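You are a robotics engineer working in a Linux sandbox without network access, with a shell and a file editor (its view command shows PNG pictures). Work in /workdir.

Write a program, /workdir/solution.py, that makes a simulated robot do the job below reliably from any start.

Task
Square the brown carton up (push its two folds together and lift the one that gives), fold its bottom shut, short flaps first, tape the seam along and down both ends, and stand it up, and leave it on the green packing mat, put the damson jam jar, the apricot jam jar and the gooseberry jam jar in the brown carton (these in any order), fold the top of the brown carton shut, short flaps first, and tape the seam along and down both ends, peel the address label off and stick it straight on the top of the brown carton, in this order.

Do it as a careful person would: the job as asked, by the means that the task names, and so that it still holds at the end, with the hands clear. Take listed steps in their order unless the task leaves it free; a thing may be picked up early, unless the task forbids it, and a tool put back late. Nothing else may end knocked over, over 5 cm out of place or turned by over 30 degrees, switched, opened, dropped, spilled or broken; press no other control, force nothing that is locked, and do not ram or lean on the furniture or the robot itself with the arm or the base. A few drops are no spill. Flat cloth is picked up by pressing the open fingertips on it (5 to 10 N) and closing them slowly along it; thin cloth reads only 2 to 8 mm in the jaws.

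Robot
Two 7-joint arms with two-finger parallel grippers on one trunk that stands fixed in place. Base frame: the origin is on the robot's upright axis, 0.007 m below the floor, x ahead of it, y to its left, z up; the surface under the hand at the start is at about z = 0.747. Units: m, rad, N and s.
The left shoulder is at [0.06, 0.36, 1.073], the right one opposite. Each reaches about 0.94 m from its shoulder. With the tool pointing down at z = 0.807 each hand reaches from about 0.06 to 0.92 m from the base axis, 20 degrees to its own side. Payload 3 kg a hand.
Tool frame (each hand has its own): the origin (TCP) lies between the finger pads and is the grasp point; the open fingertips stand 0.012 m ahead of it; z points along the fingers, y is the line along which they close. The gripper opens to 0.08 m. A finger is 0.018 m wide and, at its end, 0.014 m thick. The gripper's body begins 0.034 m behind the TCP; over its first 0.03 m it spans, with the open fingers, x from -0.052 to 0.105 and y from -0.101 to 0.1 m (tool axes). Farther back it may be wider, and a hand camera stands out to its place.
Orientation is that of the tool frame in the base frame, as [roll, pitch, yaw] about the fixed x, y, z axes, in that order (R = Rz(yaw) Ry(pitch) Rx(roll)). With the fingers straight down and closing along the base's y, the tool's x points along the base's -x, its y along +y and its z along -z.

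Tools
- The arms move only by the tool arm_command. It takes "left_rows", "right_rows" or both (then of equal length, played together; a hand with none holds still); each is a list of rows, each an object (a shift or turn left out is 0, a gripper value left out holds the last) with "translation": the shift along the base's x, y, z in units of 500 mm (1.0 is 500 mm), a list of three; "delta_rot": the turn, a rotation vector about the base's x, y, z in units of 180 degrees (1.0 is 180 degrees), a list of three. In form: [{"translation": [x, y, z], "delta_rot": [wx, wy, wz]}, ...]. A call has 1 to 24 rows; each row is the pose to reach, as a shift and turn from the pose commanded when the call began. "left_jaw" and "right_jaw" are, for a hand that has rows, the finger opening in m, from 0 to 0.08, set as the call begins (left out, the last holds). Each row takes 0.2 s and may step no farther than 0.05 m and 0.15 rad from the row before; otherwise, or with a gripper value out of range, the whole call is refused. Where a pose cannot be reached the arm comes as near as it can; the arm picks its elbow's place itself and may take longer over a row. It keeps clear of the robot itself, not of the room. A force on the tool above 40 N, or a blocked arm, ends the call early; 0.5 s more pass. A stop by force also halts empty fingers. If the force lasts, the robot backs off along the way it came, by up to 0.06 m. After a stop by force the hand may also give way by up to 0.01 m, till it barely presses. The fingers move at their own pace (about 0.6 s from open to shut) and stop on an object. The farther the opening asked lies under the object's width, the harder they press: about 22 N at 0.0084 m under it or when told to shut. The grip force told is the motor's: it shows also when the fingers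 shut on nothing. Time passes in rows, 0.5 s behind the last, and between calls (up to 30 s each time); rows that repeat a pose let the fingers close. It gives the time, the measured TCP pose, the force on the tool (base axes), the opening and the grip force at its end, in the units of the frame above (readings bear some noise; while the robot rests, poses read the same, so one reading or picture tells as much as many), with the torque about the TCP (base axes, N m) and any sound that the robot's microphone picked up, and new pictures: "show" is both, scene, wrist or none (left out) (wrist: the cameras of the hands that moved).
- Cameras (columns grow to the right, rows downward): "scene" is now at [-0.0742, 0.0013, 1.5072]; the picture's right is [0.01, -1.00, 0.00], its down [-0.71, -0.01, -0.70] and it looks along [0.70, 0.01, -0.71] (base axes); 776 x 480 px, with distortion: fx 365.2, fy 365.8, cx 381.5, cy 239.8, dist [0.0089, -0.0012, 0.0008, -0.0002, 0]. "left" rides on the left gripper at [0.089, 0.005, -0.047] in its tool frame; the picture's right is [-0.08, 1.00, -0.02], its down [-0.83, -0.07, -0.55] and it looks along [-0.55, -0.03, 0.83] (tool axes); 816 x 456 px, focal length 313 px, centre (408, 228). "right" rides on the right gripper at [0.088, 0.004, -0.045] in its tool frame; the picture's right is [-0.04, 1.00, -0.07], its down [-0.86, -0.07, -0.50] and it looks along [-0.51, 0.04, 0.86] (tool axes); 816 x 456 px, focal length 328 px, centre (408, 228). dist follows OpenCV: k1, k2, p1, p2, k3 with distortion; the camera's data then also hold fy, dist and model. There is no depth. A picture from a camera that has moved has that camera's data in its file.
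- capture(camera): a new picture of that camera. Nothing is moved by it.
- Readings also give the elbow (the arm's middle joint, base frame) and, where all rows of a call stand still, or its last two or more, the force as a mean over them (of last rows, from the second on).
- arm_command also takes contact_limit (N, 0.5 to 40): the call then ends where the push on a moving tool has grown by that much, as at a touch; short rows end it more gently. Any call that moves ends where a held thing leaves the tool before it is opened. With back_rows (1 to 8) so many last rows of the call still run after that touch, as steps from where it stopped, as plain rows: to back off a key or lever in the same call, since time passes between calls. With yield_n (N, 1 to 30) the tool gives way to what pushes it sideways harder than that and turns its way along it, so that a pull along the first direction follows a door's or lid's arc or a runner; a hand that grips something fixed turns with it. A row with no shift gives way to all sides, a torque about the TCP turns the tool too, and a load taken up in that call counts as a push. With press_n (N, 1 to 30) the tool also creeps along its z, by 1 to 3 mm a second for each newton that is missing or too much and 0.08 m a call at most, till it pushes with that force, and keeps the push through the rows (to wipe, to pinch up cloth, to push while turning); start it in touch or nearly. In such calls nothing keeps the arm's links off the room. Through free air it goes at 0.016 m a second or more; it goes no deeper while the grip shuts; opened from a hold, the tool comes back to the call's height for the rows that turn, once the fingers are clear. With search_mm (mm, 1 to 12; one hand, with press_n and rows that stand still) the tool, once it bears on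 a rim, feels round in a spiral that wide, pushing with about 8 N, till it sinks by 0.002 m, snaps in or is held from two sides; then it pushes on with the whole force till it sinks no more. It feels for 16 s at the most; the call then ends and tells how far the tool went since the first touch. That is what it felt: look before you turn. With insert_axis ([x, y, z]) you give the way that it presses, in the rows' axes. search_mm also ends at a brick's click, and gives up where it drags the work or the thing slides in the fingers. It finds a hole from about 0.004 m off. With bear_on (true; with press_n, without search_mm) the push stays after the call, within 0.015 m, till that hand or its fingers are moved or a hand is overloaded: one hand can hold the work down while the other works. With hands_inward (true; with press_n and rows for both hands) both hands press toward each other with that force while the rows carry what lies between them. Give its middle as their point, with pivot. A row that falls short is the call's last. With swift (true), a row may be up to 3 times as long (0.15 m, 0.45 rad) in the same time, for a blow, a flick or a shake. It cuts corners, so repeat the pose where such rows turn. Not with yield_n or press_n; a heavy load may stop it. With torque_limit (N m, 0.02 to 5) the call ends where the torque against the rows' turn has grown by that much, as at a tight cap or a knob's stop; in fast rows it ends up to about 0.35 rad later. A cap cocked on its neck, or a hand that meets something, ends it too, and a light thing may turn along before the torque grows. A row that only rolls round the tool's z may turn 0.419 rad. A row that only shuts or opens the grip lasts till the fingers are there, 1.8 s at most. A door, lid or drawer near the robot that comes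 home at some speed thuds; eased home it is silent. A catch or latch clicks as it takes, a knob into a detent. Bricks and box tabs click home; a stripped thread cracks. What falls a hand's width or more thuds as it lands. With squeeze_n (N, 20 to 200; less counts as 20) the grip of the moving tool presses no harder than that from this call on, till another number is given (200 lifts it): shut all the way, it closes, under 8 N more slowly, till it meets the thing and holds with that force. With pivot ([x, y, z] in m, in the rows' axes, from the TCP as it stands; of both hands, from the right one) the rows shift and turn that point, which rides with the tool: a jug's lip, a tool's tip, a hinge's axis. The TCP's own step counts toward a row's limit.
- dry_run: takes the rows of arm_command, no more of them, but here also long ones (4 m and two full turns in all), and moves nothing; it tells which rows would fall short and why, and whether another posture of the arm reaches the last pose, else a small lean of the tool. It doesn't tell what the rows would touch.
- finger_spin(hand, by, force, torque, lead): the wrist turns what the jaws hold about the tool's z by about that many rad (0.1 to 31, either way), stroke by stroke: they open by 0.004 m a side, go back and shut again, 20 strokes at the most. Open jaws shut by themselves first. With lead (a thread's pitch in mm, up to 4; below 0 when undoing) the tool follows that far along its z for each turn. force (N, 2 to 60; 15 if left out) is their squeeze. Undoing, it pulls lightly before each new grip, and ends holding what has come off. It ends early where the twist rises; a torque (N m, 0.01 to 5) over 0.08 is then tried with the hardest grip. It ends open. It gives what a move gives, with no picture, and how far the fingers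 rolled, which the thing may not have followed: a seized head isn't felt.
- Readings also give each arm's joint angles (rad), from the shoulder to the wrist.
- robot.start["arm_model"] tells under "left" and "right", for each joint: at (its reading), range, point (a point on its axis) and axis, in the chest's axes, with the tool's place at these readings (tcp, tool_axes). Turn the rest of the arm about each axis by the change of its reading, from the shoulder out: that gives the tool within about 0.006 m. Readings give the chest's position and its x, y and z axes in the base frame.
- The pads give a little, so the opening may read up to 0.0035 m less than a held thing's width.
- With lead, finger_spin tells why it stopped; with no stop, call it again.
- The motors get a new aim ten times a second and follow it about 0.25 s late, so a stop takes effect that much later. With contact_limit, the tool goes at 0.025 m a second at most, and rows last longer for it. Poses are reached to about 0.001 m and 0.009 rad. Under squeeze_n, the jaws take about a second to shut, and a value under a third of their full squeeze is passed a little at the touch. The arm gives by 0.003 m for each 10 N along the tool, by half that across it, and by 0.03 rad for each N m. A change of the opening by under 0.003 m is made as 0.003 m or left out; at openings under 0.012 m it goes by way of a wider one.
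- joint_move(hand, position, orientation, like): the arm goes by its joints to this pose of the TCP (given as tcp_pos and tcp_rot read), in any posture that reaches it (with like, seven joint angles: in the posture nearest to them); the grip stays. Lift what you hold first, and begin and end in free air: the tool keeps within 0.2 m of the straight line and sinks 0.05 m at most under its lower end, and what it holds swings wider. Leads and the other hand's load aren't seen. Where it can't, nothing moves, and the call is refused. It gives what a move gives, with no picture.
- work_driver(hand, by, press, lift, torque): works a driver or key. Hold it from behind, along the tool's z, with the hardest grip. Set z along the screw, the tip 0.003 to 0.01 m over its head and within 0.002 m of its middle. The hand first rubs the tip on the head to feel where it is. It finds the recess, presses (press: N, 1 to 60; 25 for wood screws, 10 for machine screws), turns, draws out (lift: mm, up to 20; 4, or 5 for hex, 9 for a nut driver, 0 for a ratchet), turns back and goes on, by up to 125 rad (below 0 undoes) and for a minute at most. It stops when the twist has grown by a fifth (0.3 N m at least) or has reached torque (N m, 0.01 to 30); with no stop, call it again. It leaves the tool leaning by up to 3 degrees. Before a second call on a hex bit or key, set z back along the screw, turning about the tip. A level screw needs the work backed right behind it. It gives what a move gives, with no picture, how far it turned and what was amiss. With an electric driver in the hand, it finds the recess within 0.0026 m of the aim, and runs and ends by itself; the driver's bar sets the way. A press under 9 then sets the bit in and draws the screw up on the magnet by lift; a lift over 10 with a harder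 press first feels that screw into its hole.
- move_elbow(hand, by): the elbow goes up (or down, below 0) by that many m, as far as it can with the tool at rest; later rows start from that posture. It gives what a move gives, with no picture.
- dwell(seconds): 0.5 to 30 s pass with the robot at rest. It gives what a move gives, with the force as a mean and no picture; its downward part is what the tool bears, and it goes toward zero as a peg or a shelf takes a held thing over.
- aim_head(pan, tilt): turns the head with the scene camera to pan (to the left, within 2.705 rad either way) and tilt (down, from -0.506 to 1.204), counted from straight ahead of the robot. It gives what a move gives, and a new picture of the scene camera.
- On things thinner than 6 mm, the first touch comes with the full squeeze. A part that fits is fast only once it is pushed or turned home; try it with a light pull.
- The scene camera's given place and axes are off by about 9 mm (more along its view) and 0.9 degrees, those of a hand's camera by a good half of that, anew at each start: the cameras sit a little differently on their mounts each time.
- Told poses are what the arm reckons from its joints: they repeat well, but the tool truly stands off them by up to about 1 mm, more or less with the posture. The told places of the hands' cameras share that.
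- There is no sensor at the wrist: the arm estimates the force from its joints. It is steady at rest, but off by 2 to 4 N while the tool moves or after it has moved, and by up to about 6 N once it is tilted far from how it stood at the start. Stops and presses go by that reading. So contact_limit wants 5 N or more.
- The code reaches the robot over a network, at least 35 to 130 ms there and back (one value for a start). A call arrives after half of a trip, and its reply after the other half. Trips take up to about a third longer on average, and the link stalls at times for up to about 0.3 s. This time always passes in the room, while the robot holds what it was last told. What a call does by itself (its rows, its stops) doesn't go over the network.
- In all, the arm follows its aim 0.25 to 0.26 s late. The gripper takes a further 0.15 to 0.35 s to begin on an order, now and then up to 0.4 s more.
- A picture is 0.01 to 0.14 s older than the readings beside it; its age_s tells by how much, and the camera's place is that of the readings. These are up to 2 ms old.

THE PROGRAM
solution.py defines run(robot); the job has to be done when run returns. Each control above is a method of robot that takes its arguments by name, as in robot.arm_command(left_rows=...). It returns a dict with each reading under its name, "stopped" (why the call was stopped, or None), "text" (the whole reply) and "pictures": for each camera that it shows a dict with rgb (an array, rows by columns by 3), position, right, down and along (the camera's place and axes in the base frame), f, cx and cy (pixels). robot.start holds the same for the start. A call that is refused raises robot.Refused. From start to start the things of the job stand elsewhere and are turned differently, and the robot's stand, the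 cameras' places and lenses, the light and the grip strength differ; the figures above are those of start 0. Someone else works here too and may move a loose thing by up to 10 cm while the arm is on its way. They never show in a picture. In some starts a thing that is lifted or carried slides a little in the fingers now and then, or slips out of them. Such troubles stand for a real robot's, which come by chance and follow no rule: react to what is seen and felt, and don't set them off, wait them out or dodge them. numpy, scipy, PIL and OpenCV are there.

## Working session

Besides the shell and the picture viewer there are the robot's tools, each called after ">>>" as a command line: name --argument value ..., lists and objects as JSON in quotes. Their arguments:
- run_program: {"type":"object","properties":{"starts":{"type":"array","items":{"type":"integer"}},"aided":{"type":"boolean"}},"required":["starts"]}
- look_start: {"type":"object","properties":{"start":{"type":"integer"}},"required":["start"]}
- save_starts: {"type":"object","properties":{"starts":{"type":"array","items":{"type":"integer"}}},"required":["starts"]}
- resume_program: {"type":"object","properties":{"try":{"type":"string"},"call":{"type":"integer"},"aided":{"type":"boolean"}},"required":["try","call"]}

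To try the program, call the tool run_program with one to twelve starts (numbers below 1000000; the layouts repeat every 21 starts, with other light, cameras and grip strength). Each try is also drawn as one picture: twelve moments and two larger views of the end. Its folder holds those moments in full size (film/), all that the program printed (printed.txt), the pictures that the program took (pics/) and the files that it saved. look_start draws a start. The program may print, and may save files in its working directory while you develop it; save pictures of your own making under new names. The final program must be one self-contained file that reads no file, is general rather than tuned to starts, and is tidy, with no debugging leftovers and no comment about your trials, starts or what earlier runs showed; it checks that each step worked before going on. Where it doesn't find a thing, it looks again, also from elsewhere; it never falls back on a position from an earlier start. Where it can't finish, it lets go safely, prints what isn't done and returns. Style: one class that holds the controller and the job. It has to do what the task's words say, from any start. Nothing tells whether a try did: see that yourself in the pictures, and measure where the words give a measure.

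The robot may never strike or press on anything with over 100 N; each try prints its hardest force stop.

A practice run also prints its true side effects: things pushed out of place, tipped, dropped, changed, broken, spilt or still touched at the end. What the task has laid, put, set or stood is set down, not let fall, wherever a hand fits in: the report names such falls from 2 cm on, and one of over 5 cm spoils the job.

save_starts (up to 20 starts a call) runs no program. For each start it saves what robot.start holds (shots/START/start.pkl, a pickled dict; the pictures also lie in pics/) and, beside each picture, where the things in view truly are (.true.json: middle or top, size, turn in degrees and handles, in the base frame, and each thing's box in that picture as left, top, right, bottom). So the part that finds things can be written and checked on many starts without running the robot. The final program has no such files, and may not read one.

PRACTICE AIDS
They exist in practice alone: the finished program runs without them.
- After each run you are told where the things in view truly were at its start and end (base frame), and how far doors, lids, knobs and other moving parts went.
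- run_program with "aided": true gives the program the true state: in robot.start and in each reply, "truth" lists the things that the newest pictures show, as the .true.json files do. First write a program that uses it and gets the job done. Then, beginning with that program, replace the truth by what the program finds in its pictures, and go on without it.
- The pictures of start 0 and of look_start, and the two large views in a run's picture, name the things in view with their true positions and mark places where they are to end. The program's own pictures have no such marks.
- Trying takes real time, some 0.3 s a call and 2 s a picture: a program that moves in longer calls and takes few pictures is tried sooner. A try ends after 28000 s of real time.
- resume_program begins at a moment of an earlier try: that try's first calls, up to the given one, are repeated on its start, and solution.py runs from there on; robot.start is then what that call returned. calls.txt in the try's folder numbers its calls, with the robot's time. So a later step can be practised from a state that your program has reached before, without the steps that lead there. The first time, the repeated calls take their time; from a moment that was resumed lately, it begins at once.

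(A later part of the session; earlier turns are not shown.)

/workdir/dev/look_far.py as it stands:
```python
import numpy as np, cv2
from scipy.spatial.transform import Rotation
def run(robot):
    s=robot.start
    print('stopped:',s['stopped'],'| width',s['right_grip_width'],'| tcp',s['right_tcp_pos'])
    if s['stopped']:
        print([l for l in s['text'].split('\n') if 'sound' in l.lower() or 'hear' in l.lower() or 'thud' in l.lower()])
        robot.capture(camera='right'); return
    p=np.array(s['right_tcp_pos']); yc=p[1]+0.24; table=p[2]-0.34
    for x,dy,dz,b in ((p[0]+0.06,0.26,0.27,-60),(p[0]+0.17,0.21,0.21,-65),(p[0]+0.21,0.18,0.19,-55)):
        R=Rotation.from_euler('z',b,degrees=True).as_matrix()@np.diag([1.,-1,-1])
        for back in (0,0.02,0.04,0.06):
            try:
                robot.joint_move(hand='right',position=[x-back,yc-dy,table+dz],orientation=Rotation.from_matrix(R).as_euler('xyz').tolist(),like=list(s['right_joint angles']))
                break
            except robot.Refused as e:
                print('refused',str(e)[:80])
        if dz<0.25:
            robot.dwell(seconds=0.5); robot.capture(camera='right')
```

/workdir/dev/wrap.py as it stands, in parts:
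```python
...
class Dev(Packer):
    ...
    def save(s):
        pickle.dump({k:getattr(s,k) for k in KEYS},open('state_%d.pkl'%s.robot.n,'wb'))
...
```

>>> resume_program --try "090_start184" --call 64

```text
start 184: the program ran to its end; ended at 101 s after 0 calls; force stops 0; side effects: jam apricot is still touched; picture: runs/091_start184/film.png
truly, at the start (base frame, m): brown carton middle [0.706, 0.049, 0.737], turned -84.0 degrees; green packing mat top [0.724, -0.019, 0.735], turned -84.0 degrees; damson jam jar middle [0.626, -0.257, 0.766], turned -78.0 degrees; brown carton inside top [0.665, 0.045, 0.809], turned -84.0 degrees; apricot jam jar middle [0.699, -0.243, 0.766], turned -124.0 degrees; gooseberry jam jar middle [0.601, -0.333, 0.766], turned -88.0 degrees; address label middle [0.625, 0.267, 0.81], turned -84.0 degrees; label feeder middle [0.664, 0.271, 0.773], turned -84.0 degrees; brown carton left bottom flap middle [0.624, 0.071, 0.743], turned to 0.0 degrees (shut 90.0, open 0.0); brown carton left wall middle [0.703, 0.079, 0.743], turned to 2.0 degrees (shut 90.0, open 0.0); brown carton front bottom flap middle [0.623, 0.041, 0.737], turned to 0.0 degrees (shut 90.0, open 0.0); brown carton right bottom flap middle [0.645, -0.128, 0.739], turned to -0.0 degrees (shut 90.0, open 0.0); brown carton back bottom flap middle [0.638, -0.099, 0.746], turned to 0.0 degrees (shut 90.0, open 0.0); brown carton left top flap middle [0.783, 0.087, 0.743], turned to 0.0 degrees (shut 90.0, open 0.0); brown carton back wall middle [0.721, -0.09, 0.746], turned to 178.0 degrees (shut 90.0, open 0.0); brown carton front top flap middle [0.79, 0.058, 0.737], turned to 0.0 degrees (shut 90.0, open 0.0)
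truly, at the end (base frame, m): brown carton middle [0.706, 0.049, 0.737], turned -84.0 degrees; green packing mat top [0.724, -0.019, 0.735], turned -84.0 degrees; damson jam jar middle [0.64, -0.646, 0.766], turned -78.0 degrees; brown carton inside top [0.665, 0.045, 0.809], turned -84.0 degrees; apricot jam jar middle [0.698, -0.242, 0.796], turned -125.0 degrees; gooseberry jam jar middle [0.631, -0.567, 0.766], turned -88.0 degrees; address label middle [0.625, 0.267, 0.81], turned -84.0 degrees; brown carton right wall middle [0.724, -0.12, 0.739], turned to 2.0 degrees (shut 90.0, open 0.0); brown carton right bottom flap middle [0.645, -0.128, 0.739], turned to -0.0 degrees (shut 90.0, open 0.0); brown carton back wall middle [0.721, -0.09, 0.746], turned to 178.0 degrees (shut 90.0, open 0.0); brown carton back bottom flap middle [0.638, -0.099, 0.746], turned to 0.0 degrees (shut 90.0, open 0.0); red tape gun middle [0.815, -0.38, 0.764], turned -14.0 degrees; brown carton back top flap middle [0.804, -0.081, 0.746], turned to 0.0 degrees (shut 90.0, open 0.0); brown carton front bottom flap middle [0.623, 0.041, 0.737], turned to 0.0 degrees (shut 90.0, open 0.0); brown carton front top flap middle [0.79, 0.058, 0.737], turned to 0.0 degrees (shut 90.0, open 0.0); label feeder middle [0.664, 0.271, 0.773], turned -84.0 degrees
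truly, parts that move: brown carton left bottom flap turns from 90 (shut) to 0 (open) degrees: 0 at the start, 0 to 0 on the way, 0 at the end; brown carton left wall turns from 90 (shut) to 0 (open) degrees: 2 at the start, 2 to 2 on the way, 2 at the end; brown carton front bottom flap turns from 90 (shut) to 0 (open) degrees: 0 at the start, 0 to 0 on the way, 0 at the end; brown carton right bottom flap turns from 90 (shut) to 0 (open) degrees: -0 at the start, -0 to -0 on the way, -0 at the end; brown carton back bottom flap turns from 90 (shut) to 0 (open) degrees: 0 at the start, 0 to 0 on the way, 0 at the end; brown carton left top flap turns from 90 (shut) to 0 (open) degrees: 0 at the start, 0 to 0 on the way, 0 at the end; brown carton back wall turns from 90 (shut) to 0 (open) degrees: 178 at the start, 178 to 178 on the way, 178 at the end; brown carton front top flap turns from 90 (shut) to 0 (open) degrees: 0 at the start, 0 to 0 on the way, 0 at the end
t: 101.3
right_tcp_pos: [0.6974, -0.2421, 0.8236]
right_tcp_rot: [-3.141, 0.0, -2.96]
right_wrist_force: [-1.1, 1.7, -1.3]
right_grip_width: 0.041
right_gripper_force: 39.4
```

>>> resume_program --try "090_start184" --call 52

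```text
start 184: the program ran to its end; ended at 85 s after 0 calls; force stops 0; side effects: the hand isn't clear of jam apricot; picture: runs/092_start184/film.png
truly, at the start (base frame, m): brown carton middle [0.706, 0.049, 0.737], turned -84.0 degrees; green packing mat top [0.724, -0.019, 0.735], turned -84.0 degrees; damson jam jar middle [0.626, -0.257, 0.766], turned -78.0 degrees; brown carton inside top [0.665, 0.045, 0.809], turned -84.0 degrees; apricot jam jar middle [0.699, -0.243, 0.766], turned -124.0 degrees; gooseberry jam jar middle [0.601, -0.333, 0.766], turned -88.0 degrees; address label middle [0.625, 0.267, 0.81], turned -84.0 degrees; label feeder middle [0.664, 0.271, 0.773], turned -84.0 degrees; brown carton left bottom flap middle [0.624, 0.071, 0.743], turned to 0.0 degrees (shut 90.0, open 0.0); brown carton left wall middle [0.703, 0.079, 0.743], turned to 2.0 degrees (shut 90.0, open 0.0); brown carton front bottom flap middle [0.623, 0.041, 0.737], turned to 0.0 degrees (shut 90.0, open 0.0); brown carton right bottom flap middle [0.645, -0.128, 0.739], turned to -0.0 degrees (shut 90.0, open 0.0); brown carton back bottom flap middle [0.638, -0.099, 0.746], turned to 0.0 degrees (shut 90.0, open 0.0); brown carton left top flap middle [0.783, 0.087, 0.743], turned to 0.0 degrees (shut 90.0, open 0.0); brown carton back wall middle [0.721, -0.09, 0.746], turned to 178.0 degrees (shut 90.0, open 0.0); brown carton front top flap middle [0.79, 0.058, 0.737], turned to 0.0 degrees (shut 90.0, open 0.0)
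truly, at the end (base frame, m): brown carton middle [0.706, 0.049, 0.737], turned -84.0 degrees; green packing mat top [0.724, -0.019, 0.735], turned -84.0 degrees; damson jam jar middle [0.64, -0.646, 0.766], turned -78.0 degrees; brown carton inside top [0.665, 0.045, 0.809], turned -84.0 degrees; apricot jam jar middle [0.698, -0.242, 0.766], turned -125.0 degrees; gooseberry jam jar middle [0.631, -0.567, 0.766], turned -88.0 degrees; address label middle [0.625, 0.267, 0.81], turned -84.0 degrees; brown carton right wall middle [0.724, -0.12, 0.739], turned to 2.0 degrees (shut 90.0, open 0.0); brown carton right bottom flap middle [0.645, -0.128, 0.739], turned to -0.0 degrees (shut 90.0, open 0.0); brown carton back wall middle [0.721, -0.09, 0.746], turned to 178.0 degrees (shut 90.0, open 0.0); brown carton back bottom flap middle [0.638, -0.099, 0.746], turned to 0.0 degrees (shut 90.0, open 0.0); red tape gun middle [0.815, -0.38, 0.764], turned -14.0 degrees; brown carton back top flap middle [0.804, -0.081, 0.746], turned to 0.0 degrees (shut 90.0, open 0.0); brown carton front bottom flap middle [0.623, 0.041, 0.737], turned to 0.0 degrees (shut 90.0, open 0.0); label feeder middle [0.664, 0.271, 0.773], turned -84.0 degrees; brown carton front top flap middle [0.79, 0.058, 0.737], turned to 0.0 degrees (shut 90.0, open 0.0)
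truly, parts that move: brown carton left bottom flap turns from 90 (shut) to 0 (open) degrees: 0 at the start, 0 to 0 on the way, 0 at the end; brown carton left wall turns from 90 (shut) to 0 (open) degrees: 2 at the start, 2 to 2 on the way, 2 at the end; brown carton front bottom flap turns from 90 (shut) to 0 (open) degrees: 0 at the start, 0 to 0 on the way, 0 at the end; brown carton right bottom flap turns from 90 (shut) to 0 (open) degrees: -0 at the start, -0 to -0 on the way, -0 at the end; brown carton back bottom flap turns from 90 (shut) to 0 (open) degrees: 0 at the start, 0 to 0 on the way, 0 at the end; brown carton left top flap turns from 90 (shut) to 0 (open) degrees: 0 at the start, 0 to 0 on the way, 0 at the end; brown carton back wall turns from 90 (shut) to 0 (open) degrees: 178 at the start, 178 to 178 on the way, 178 at the end; brown carton front top flap turns from 90 (shut) to 0 (open) degrees: 0 at the start, 0 to 0 on the way, 0 at the end
t: 85.2
right_tcp_pos: [0.6988, -0.2428, 0.8199]
right_tcp_rot: [-3.141, 0.002, -2.96]
right_wrist_force: [-0.9, 0.8, 1.0]
right_grip_width: 0.0165
right_gripper_force: 0.2
stopped in row 5 (right hand): the held thing left the tool; the commanded pose is now the measured one
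```

```bash
cd /workdir; cp dev/final_090.py solution.py; md5sum solution.py; grep capture runs/090_start184/calls.txt | head -22 | awk '{print $1}' | tr '\n' ' '
```

```text
9d462fd537327ee87780424453381fb7  solution.py
4 5 6 9 10 13 14 17 18 22 23 35 36 48 49 60 61 74 75 76 81 95 
```

```bash
cd /workdir; cp dev/look_far.py solution.py; tail -qn1 runs/090_start175/calls.txt runs/090_start180/calls.txt
```

```text
574 994.4 s capture
580 974.0 s capture
```

>>> resume_program --try "090_start181" --call 474

```text
start 181: the program ran to its end; ended at 800 s after 1 calls; force stops 0; side effects: none; picture: runs/093_start181/film.png
truly, at the start (base frame, m): brown carton middle [0.692, 0.072, 0.743], turned -82.0 degrees; green packing mat top [0.759, -0.04, 0.741], turned -83.0 degrees; damson jam jar middle [0.62, -0.248, 0.774], turned -72.0 degrees; brown carton inside top [0.65, 0.066, 0.815], turned -82.0 degrees; apricot jam jar middle [0.717, -0.283, 0.774], turned -155.0 degrees; gooseberry jam jar middle [0.797, -0.26, 0.774], turned -98.0 degrees; address label middle [0.657, 0.245, 0.816], turned -83.0 degrees; label feeder middle [0.696, 0.25, 0.779], turned -83.0 degrees; brown carton left bottom flap middle [0.609, 0.091, 0.749], turned to 0.0 degrees (shut 90.0, open 0.0); brown carton left wall middle [0.688, 0.102, 0.749], turned to 2.0 degrees (shut 90.0, open 0.0); brown carton right bottom flap middle [0.637, -0.108, 0.745], turned to -0.0 degrees (shut 90.0, open 0.0); brown carton front bottom flap middle [0.609, 0.06, 0.743], turned to 0.0 degrees (shut 90.0, open 0.0); brown carton left top flap middle [0.767, 0.113, 0.749], turned to 0.0 degrees (shut 90.0, open 0.0); brown carton back bottom flap middle [0.629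, -0.078, 0.752], turned to 0.0 degrees (shut 90.0, open 0.0); brown carton right wall middle [0.716, -0.096, 0.745], turned to 2.0 degrees (shut 90.0, open 0.0); brown carton front top flap middle [0.775, 0.084, 0.743], turned to 0.0 degrees (shut 90.0, open 0.0)
truly, at the end (base frame, m): brown carton middle [0.739, -0.022, 0.791], turned -7.0 degrees; green packing mat top [0.759, -0.04, 0.741], turned -83.0 degrees; damson jam jar middle [0.67, -0.101, 0.781], turned -52.0 degrees; brown carton inside top [0.731, -0.093, 0.749], turned -7.0 degrees; apricot jam jar middle [0.733, -0.074, 0.777], turned -141.0 degrees; gooseberry jam jar middle [0.774, -0.118, 0.781], turned -84.0 degrees; address label middle [0.657, 0.245, 0.816], turned -83.0 degrees; red tape gun middle [0.855, -0.428, 0.77], turned 72.0 degrees; brown carton front top flap middle [0.736, -0.047, 0.864], turned to 46.4 degrees (shut 90.0, open 0.0); label feeder middle [0.696, 0.25, 0.779], turned -83.0 degrees; brown carton back wall middle [0.724, -0.165, 0.791], turned to 90.6 degrees (shut 90.0, open 0.0); brown carton left top flap middle [0.666, -0.085, 0.837], turned to 86.8 degrees (shut 90.0, open 0.0); brown carton back top flap middle [0.727, -0.139, 0.864], turned to 45.8 degrees (shut 90.0, open 0.0); brown carton right top flap middle [0.797, -0.101, 0.837], turned to 86.8 degrees (shut 90.0, open 0.0); brown carton right wall middle [0.833, -0.105, 0.791], turned to 89.4 degrees (shut 90.0, open 0.0); brown carton back bottom flap middle [0.728, -0.129, 0.743], turned to 90.0 degrees (shut 90.0, open 0.0)
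truly, parts that move: brown carton left bottom flap turns from 90 (shut) to 0 (open) degrees: 0 at the start, 0 to 147.7 on the way, 89.7 at the end; brown carton left wall turns from 90 (shut) to 0 (open) degrees: 2 at the start, 2 to 135 on the way, 89.4 at the end; brown carton right bottom flap turns from 90 (shut) to 0 (open) degrees: -0 at the start, -0 to 153.5 on the way, 89.7 at the end; brown carton front bottom flap turns from 90 (shut) to 0 (open) degrees: 0 at the start, 0 to 90.5 on the way, 90 at the end; brown carton left top flap turns from 90 (shut) to 0 (open) degrees: 0 at the start, -105.8 to 90.2 on the way, 86.8 at the end; brown carton back bottom flap turns from 90 (shut) to 0 (open) degrees: 0 at the start, -0.1 to 90.5 on the way, 90 at the end; brown carton right wall turns from 90 (shut) to 0 (open) degrees: 2 at the start, 2 to 135 on the way, 89.4 at the end; brown carton front top flap turns from 90 (shut) to 0 (open) degrees: 0 at the start, -102.6 to 90.3 on the way, 46.4 at the end
stopped: stopped in row 5 (right hand): the held thing left the tool; the commanded pose is now the measured one | width 0.0 | tcp [0.8406, -0.4726, 0.8434]
[]
```

>>> resume_program --try "090_start175" --call 571

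```text
start 175: the program ran to its end; ended at 1000 s after 11 calls; force stops 0; side effects: none; picture: runs/094_start175/film.png
truly, at the start (base frame, m): brown carton middle [0.674, 0.083, 0.748], turned -81.0 degrees; green packing mat top [0.766, 0.024, 0.746], turned -91.0 degrees; damson jam jar middle [0.598, -0.223, 0.777], turned -85.0 degrees; brown carton inside top [0.632, 0.077, 0.82], turned -81.0 degrees; apricot jam jar middle [0.692, -0.227, 0.777], turned -139.0 degrees; gooseberry jam jar middle [0.855, -0.209, 0.777], turned 2.0 degrees; address label middle [0.81, 0.343, 0.821], turned -81.0 degrees; brown carton right bottom flap middle [0.62, -0.097, 0.75], turned to -0.0 degrees (shut 90.0, open 0.0); brown carton back bottom flap middle [0.612, -0.068, 0.757], turned to 0.0 degrees (shut 90.0, open 0.0); brown carton back wall middle [0.695, -0.055, 0.757], turned to 178.0 degrees (shut 90.0, open 0.0); brown carton left bottom flap middle [0.59, 0.101, 0.754], turned to 0.0 degrees (shut 90.0, open 0.0); brown carton back top flap middle [0.778, -0.043, 0.757], turned to 0.0 degrees (shut 90.0, open 0.0); brown carton front bottom flap middle [0.591, 0.07, 0.748], turned to 0.0 degrees (shut 90.0, open 0.0); brown carton left wall middle [0.669, 0.113, 0.754], turned to 2.0 degrees (shut 90.0, open 0.0); red tape gun middle [0.886, -0.352, 0.775], turned 56.0 degrees; brown carton left top flap middle [0.748, 0.125, 0.754], turned to 0.0 degrees (shut 90.0, open 0.0)
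truly, at the end (base frame, m): brown carton middle [0.738, 0.005, 0.796], turned -7.0 degrees; green packing mat top [0.766, 0.024, 0.746], turned -91.0 degrees; brown carton inside top [0.729, -0.067, 0.754], turned -7.0 degrees; apricot jam jar middle [0.733, -0.045, 0.781], turned -127.0 degrees; gooseberry jam jar middle [0.775, -0.091, 0.784], turned 17.0 degrees; address label middle [0.696, -0.027, 0.846], turned -98.0 degrees; red tape gun middle [0.886, -0.352, 0.775], turned 56.0 degrees; brown carton right top flap middle [0.795, -0.076, 0.84], turned to 89.9 degrees (shut 90.0, open 0.0); brown carton back top flap middle [0.726, -0.103, 0.844], turned to 90.2 degrees (shut 90.0, open 0.0); brown carton right wall middle [0.831, -0.08, 0.796], turned to 89.4 degrees (shut 90.0, open 0.0); brown carton back wall middle [0.721, -0.138, 0.796], turned to 90.6 degrees (shut 90.0, open 0.0); brown carton front top flap middle [0.734, -0.031, 0.844], turned to 90.2 degrees (shut 90.0, open 0.0); brown carton back bottom flap middle [0.726, -0.103, 0.748], turned to 90.0 degrees (shut 90.0, open 0.0); brown carton left top flap middle [0.664, -0.058, 0.84], turned to 89.9 degrees (shut 90.0, open 0.0); brown carton front bottom flap middle [0.734, -0.031, 0.748], turned to 90.0 degrees (shut 90.0, open 0.0); brown carton left bottom flap middle [0.664, -0.058, 0.752], turned to 89.7 degrees (shut 90.0, open 0.0)
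truly, parts that move: brown carton right bottom flap turns from 90 (shut) to 0 (open) degrees: -0 at the start, -0 to 151.8 on the way, 89.7 at the end; brown carton back bottom flap turns from 90 (shut) to 0 (open) degrees: 0 at the start, -0.4 to 90.4 on the way, 90 at the end; brown carton back wall turns from 90 (shut) to 0 (open) degrees: 178 at the start, 45 to 178 on the way, 90.6 at the end; brown carton left bottom flap turns from 90 (shut) to 0 (open) degrees: 0 at the start, 0 to 148.7 on the way, 89.7 at the end; brown carton back top flap turns from 90 (shut) to 0 (open) degrees: 0 at the start, -103.2 to 90.3 on the way, 90.2 at the end; brown carton front bottom flap turns from 90 (shut) to 0 (open) degrees: 0 at the start, 0 to 90.4 on the way, 90 at the end; brown carton left wall turns from 90 (shut) to 0 (open) degrees: 2 at the start, 2 to 135 on the way, 89.4 at the end; brown carton left top flap turns from 90 (shut) to 0 (open) degrees: 0 at the start, -106.1 to 90 on the way, 89.9 at the end
stopped: None | width 0.0799 | tcp [0.7003, -0.3068, 1.0865]
refused it found no way there; nothing moved
refused it found no way there; nothing moved
refused it found no way there; nothing moved
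refused it found no way there; nothing moved
```

>>> resume_program --try "090_start180" --call 577

```text
start 180: the program ran to its end; ended at 974 s after 9 calls; force stops 0; side effects: none; picture: runs/095_start180/film.png
truly, at the start (base frame, m): brown carton middle [0.687, -0.117, 0.734], turned -68.0 degrees; green packing mat top [0.744, -0.14, 0.732], turned -95.0 degrees; damson jam jar middle [0.619, -0.431, 0.764], turned -97.0 degrees; brown carton inside top [0.648, -0.132, 0.806], turned -68.0 degrees; apricot jam jar middle [0.742, -0.388, 0.764], turned -30.0 degrees; gooseberry jam jar middle [0.871, -0.391, 0.764], turned 118.0 degrees; address label middle [0.646, 0.184, 0.807], turned -124.0 degrees; label feeder middle [0.679, 0.162, 0.77], turned -124.0 degrees; brown carton left wall middle [0.676, -0.089, 0.74], turned to 2.0 degrees (shut 90.0, open 0.0); brown carton left bottom flap middle [0.602, -0.118, 0.74], turned to 0.0 degrees (shut 90.0, open 0.0); brown carton left top flap middle [0.75, -0.059, 0.74], turned to 0.0 degrees (shut 90.0, open 0.0); brown carton back bottom flap middle [0.66, -0.278, 0.743], turned to 0.0 degrees (shut 90.0, open 0.0); brown carton front bottom flap middle [0.609, -0.147, 0.734], turned to 0.0 degrees (shut 90.0, open 0.0); brown carton right bottom flap middle [0.675, -0.304, 0.736], turned to -0.0 degrees (shut 90.0, open 0.0); brown carton front top flap middle [0.765, -0.086, 0.734], turned to 0.0 degrees (shut 90.0, open 0.0); brown carton back wall middle [0.738, -0.247, 0.743], turned to 178.0 degrees (shut 90.0, open 0.0)
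truly, at the end (base frame, m): brown carton middle [0.717, -0.071, 0.782], turned -4.0 degrees; green packing mat top [0.744, -0.14, 0.732], turned -95.0 degrees; brown carton inside top [0.713, -0.142, 0.74], turned -4.0 degrees; apricot jam jar middle [0.709, -0.125, 0.768], turned 1.0 degrees; gooseberry jam jar middle [0.753, -0.165, 0.771], turned 145.0 degrees; address label middle [0.676, -0.106, 0.832], turned -97.0 degrees; brown carton right top flap middle [0.776, -0.145, 0.826], turned to 89.9 degrees (shut 90.0, open 0.0); brown carton right wall middle [0.812, -0.149, 0.782], turned to 91.8 degrees (shut 90.0, open 0.0); brown carton back top flap middle [0.706, -0.178, 0.83], turned to 90.2 degrees (shut 90.0, open 0.0); brown carton back wall middle [0.703, -0.214, 0.782], turned to 88.2 degrees (shut 90.0, open 0.0); red tape gun middle [0.817, -0.527, 0.761], turned 2.0 degrees; brown carton front top flap middle [0.715, -0.106, 0.83], turned to 90.2 degrees (shut 90.0, open 0.0); brown carton back bottom flap middle [0.706, -0.178, 0.734], turned to 90.0 degrees (shut 90.0, open 0.0); brown carton left top flap middle [0.644, -0.139, 0.826], turned to 89.9 degrees (shut 90.0, open 0.0); label feeder middle [0.679, 0.162, 0.77], turned -124.0 degrees; leaflet middle [1.065, -0.11, 0.865], turned -88.0 degrees
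truly, parts that move: brown carton left wall turns from 90 (shut) to 0 (open) degrees: 2 at the start, 2 to 135 on the way, 91.8 at the end; brown carton left bottom flap turns from 90 (shut) to 0 (open) degrees: 0 at the start, -0.3 to 150 on the way, 89.7 at the end; brown carton left top flap turns from 90 (shut) to 0 (open) degrees: 0 at the start, -104.9 to 90.1 on the way, 89.9 at the end; brown carton back bottom flap turns from 90 (shut) to 0 (open) degrees: 0 at the start, -0.5 to 90.5 on the way, 90 at the end; brown carton front bottom flap turns from 90 (shut) to 0 (open) degrees: 0 at the start, 0 to 90.4 on the way, 90 at the end; brown carton right bottom flap turns from 90 (shut) to 0 (open) degrees: -0 at the start, -0 to 153.3 on the way, 89.7 at the end; brown carton front top flap turns from 90 (shut) to 0 (open) degrees: 0 at the start, -102.1 to 90.3 on the way, 90.2 at the end; brown carton back wall turns from 90 (shut) to 0 (open) degrees: 178 at the start, 45 to 178 on the way, 88.2 at the end
stopped: None | width 0.0799 | tcp [0.6884, -0.3827, 1.0728]
refused it found no way there; nothing moved
refused it found no way there; nothing moved
```

```bash
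cd /workdir; cp dev/final_090.py solution.py; md5sum solution.py; ls runs/09[3-5]_*/pics/*.png
```

```text
9d462fd537327ee87780424453381fb7  solution.py
runs/093_start181/pics/527_right.png
runs/094_start175/pics/630_right.png
runs/094_start175/pics/636_right.png
runs/095_start180/pics/636_right.png
runs/095_start180/pics/641_right.png
```

```bash
cd /workdir; python3 -c "
from PIL import Image
import glob
fs=sorted(glob.glob('runs/09[45]_*/pics/*.png'))
W=Image.new('RGB',(1300,728))
for i,f in enumerate(fs): W.paste(Image.open(f).convert('RGB').resize((650,364)),((i%2)*650,(i//2)*364))
W.save('dev/pics/far.png')"
diff dev/final_089.py solution.py; grep -n "#\|print(\|open(" solution.py | grep -v -- "-----"; python3 -m pyflakes solution.py 2>&1 | head; cmp solution.py runs/090_start186/solution.py && echo same-as-run
python3 - <<'E'
import numpy as np
# carton wall middles (left, right), mat middle and turn, from the run's report
D={167:((.589,-.039),(.792,-.054),(.731,.043),-94),174:((.594,-.064),(.797,-.078),(.725,-.038),-91),175:((.628,-.053),(.83,-.08),(.766,.024),-91),176:((.569,-.058),(.772,-.066),(.702,-.071),-95),178:((.599,-.18),(.803,-.188),(.73,-.18),-96),179:((.595,-.069),(.798,-.082),(.732,-.029),-93),180:((.607,-.137),(.81,-.151),(.744,-.14),-95),181:((.631,-.081),(.833,-.105),(.759,-.04),-83),182:((.619,-.056),(.821,-.079),(.742,.028),-84),183:((.618,-.1),(.821,-.114),(.759,-.055),-95),184:((.596,-.054),(.799,-.071),(.724,-.019),-84),186:((.597,-.082),(.8,-.092),(.74,-.016),-96)}
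for s,(a,b,m,t) in D.items():
    a,b,m=map(np.array,(a,b,m)); u=(b-a)/np.linalg.norm(b-a); v=np.array([-u[1],u[0]]); t=np.radians(t+90); R=np.array([[np.cos(t),-np.sin(t)],[np.sin(t),np.cos(t)]])
    C=np.array([(a+b)/2+i*.1036*u+j*.0736*v-m for i in(-1,1) for j in(-1,1)])@R
    print(s,round(((.15,.19)-abs(C)).min()*1000),end='mm  ')
E
```

```text
18c18
< HUES = {'card': (0.21, 0.32), 'mat': (-0.47, 0.22), 'table': (-0.19, -0.14), 'white': (0.02, 0.04),
---
> HUES = {'card': (0.21, 0.32), 'mat': (-0.52, 0.22), 'table': (-0.19, -0.14), 'white': (0.02, 0.04),
20c20
< KINDS = list(HUES) + ['black', 'unseen']
---
> KINDS, GREENS = list(HUES) + ['black', 'unseen'], ('mat', 'lime')
301c301,302
<         self.sort_colours(shot)
---
>         shot.hue = -np.diff(np.log(shot.rgb + 4))
>         self.sort_colours(shot, self.cast[camera])
304,308c305,311
<     def sort_colours(self, shot):
<         """Notes the hue and the kind of colour of each pixel."""
<         shot.hue = -np.diff(np.log(shot.rgb + 4)) - np.float32(self.cast[shot.camera])
<         shot.kind = np.int8(np.argmin([((shot.hue - np.float32(hue)) ** 2).sum(-1) for hue in HUES.values()], axis=0))
<         light = shot.rgb.max(-1) / np.median(shot.rgb.max(-1))
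---
>     @staticmethod
>     def sort_colours(shot, cast):
>         """Notes the kind of colour of each pixel, allowing for the picture's colour cast."""
>         hues = np.float32(np.array(list(HUES.values())) + cast)
>         shot.kind = np.int8(np.argmin([((shot.hue - hue) ** 2).sum(-1) for hue in hues], axis=0))
>         light = (shot.rgb * np.exp(np.float32([-cast[0], 0, cast[1]]))).max(-1)
>         light /= np.median(light)
311a315
>         shot.kind[shot.rgb.min(-1) > 205] = KINDS.index('white')
314,316c318,319
<     def balance(self, shots):
<         """Learns each camera's colour cast from the flat carton."""
<         points = self.panels(self.box).mean(1)
---
>     def balance(self, shots, card):
>         """Learns each camera's colour cast from points on the carton."""
318,319c321,322
<             hues = [self.sample(shot, shot.hue, points) for shot in shots if shot.camera == camera]
<             self.cast[camera] += np.nan_to_num(np.nanmedian(hues, (0, 1)) - HUES['card'])
---
>             hues = [self.sample(shot, shot.hue, card) for shot in shots if shot.camera == camera]
>             self.cast[camera] = np.nan_to_num(np.nanmedian(hues, (0, 1)) - HUES['card'])
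321c324
<             self.sort_colours(shot)
---
>             self.sort_colours(shot, self.cast[shot.camera])
473,474c476,477
<     def sheet_shape(self, size, kind):
<         return lambda sheet: [([posed(sheet, grid((-0.5, 0.5), (-0.5, 0.5), [0]) * size)], (kind,))]
---
>     def sheet_shape(self, size, *kinds):
>         return lambda sheet: [([posed(sheet, grid((-0.5, 0.5), (-0.5, 0.5), [0]) * size)], kinds)]
507a511,516
>         """Looks for the carton as if in plain, cool and warm light, and sets the cameras right by it."""
>         def find(warmth):
>             for shot in shots[:5]:
>                 self.sort_colours(shot, warmth * vec(*HUES['card']))
>             return self.locate(shots[:5], marks, 0.005, 0.03, np.arange(-90, 90, 12) * DEG)
> 
509c518,519
<         found = self.locate(shots[:5], marks, 0.005, 0.03, np.arange(-90, 90, 12) * DEG)
---
>         found = max(map(find, (0, -0.5, 0.5)), key=lambda likely: likely['score'])
>         self.balance(shots, posed(found, patch(0.15, 0.25)))
514,515d523
<             if box is None:
<                 return None
517c525
<             if self.shade(shots, box, -0.04) > self.shade(shots, box, -0.1):
---
>             if box and self.shade(shots, box, -0.04) > self.shade(shots, box, -0.1):
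534c542
<         worth = vec(*[{'card': 1, 'orange': 1, 'mat': -2, 'table': -2}.get(name, -0.2) for name in KINDS])[kind]
---
>         worth = vec(*[dict(card=1, orange=1, mat=-2, lime=-2, table=-2).get(name, -0.2) for name in KINDS])[kind]
599,600c607
<         marks = [(border(0.27, 0.35), ['mat']), (border(0.27, 0.35), ['mat', 'card']),
<                  (border(0.33, 0.41), but('mat'))]
---
>         marks = [(border(0.27, 0.35), GREENS), (border(0.27, 0.35), [*GREENS, 'card']), (border(0.33, 0.41), but(*GREENS))]
602c609
<         mat = self.fit(shots, self.sheet_shape(MAT, 'mat'), found, dict(place=vec(0.01, 0.01, 0), yaw=0.1), (12, 6, 3))
---
>         mat = self.fit(shots, self.sheet_shape(MAT, *GREENS), found, dict(place=vec(0.01, 0.01, 0), yaw=0.1), (12, 6, 3))
644,646c651,652
<         rim = grid((-0.01, 0.03, 0.06, 0.09), (-0.045, 0.045), [0])
<         marks = [(patch(0.07, 0.044, 3), ['white']), (np.vstack([rim, 0.06 * X, 0.09 * X]), ['black']),
<                  (border(0.2, 0.2) + 0.04 * X, but('black'))]
---
>         """The label on its dark feeder, which in glare looks like the table."""
>         rim = np.vstack([grid((-0.01, 0.03, 0.06, 0.09), (-0.045, 0.045), [0]), 0.06 * X, 0.09 * X])
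648c654,655
<         for _ in range(3):
---
>         for dark in 2 * (['black'], ['black', 'table']):
>             marks = [(patch(0.07, 0.044, 3), ['white']), (rim, dark), (border(0.2, 0.2) + 0.04 * X, but('black'))]
728,729c735,736
<         changed = (self.shows(before, pixels, ['table', 'mat']) & self.shows(now, pixels, ['card'])
<                    | self.shows(before, pixels, ['card']) & self.shows(now, pixels, ['mat']))
---
>         changed = (self.shows(before, pixels, ['table', *GREENS]) & self.shows(now, pixels, ['card'])
>                    | self.shows(before, pixels, ['card']) & self.shows(now, pixels, GREENS))
768d774
<         self.balance(shots)
13:SHOULDER = np.array([0.06, -0.36, 1.073])  # the right one; the left arm is its mirror image
17:# Colours as (log red/green, log green/blue), and the RGB weights that set a colour off from its surroundings.
25:# The carton's inner measures, and how far its flaps' creases lie from its middle.
30:# For each stance: the carton's axes (lengthwise, across, toward its top) and the height of its 'place'.
36:TABLE = (-0.22, 0.4), (-0.68, 0.68)  # how far it reaches from the mat's middle
37:JAR, JAR_GRIP, FEEDER = 0.063, 0.057, 0.075  # heights
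38:LEG = 0.013, 0.03, 0.046  # how far down the carton's ends the tape is pressed on
39:# The tape gun's axes: from its handle to its roller, to the roll's side, off its side plate; origin under the roll.
524:            # The slot between the upper layer's flaps tells the carton's bottom from its top.
1121:        # With its handle's end propped against the hand, the gun droops as it sinks in the fingers.
1411:                print(f'Not done ({trouble}):', ', '.join(name for name, _ in steps[index:]))
1413:        print('The carton is packed, taped and labelled.')
python3.13: No module named pyflakes
same-as-run
167 12mm  174 14mm  175 3mm  176 11mm  178 13mm  179 13mm  180 10mm  181 -1mm  182 1mm  183 10mm  184 4mm  186 9mm  
```

View /workdir/dev/pics/far.png

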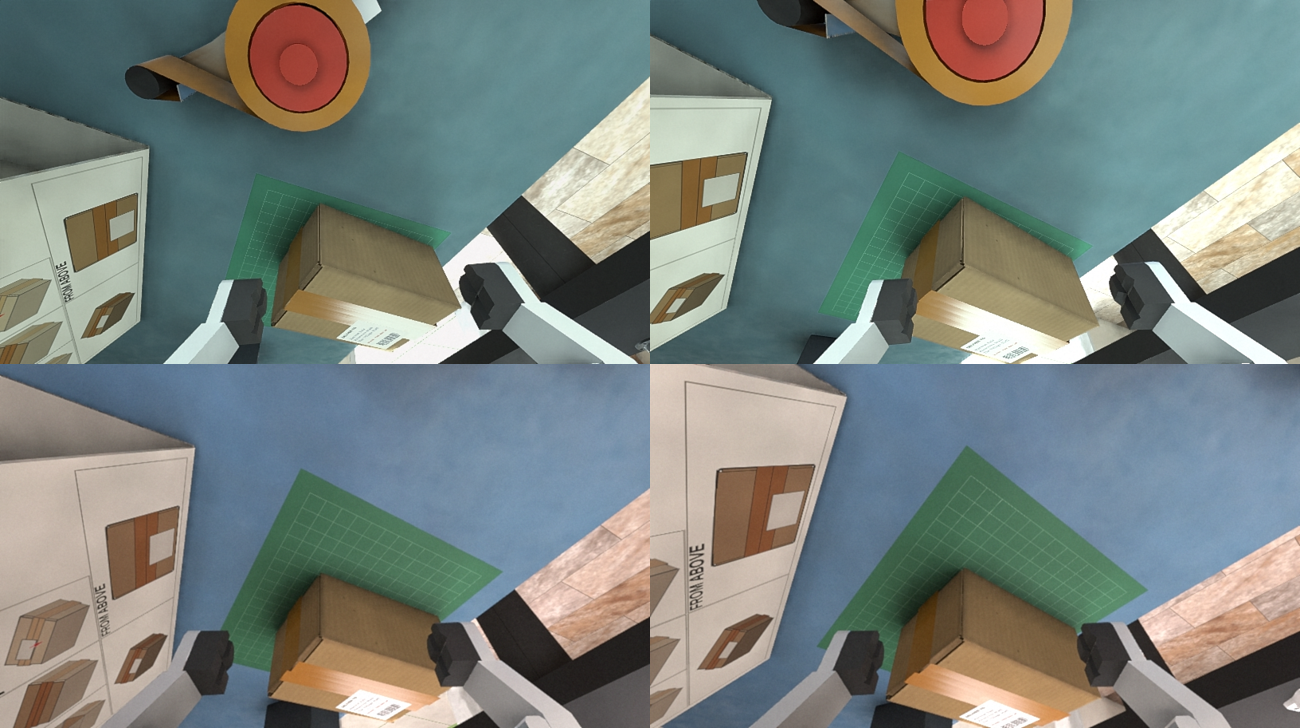

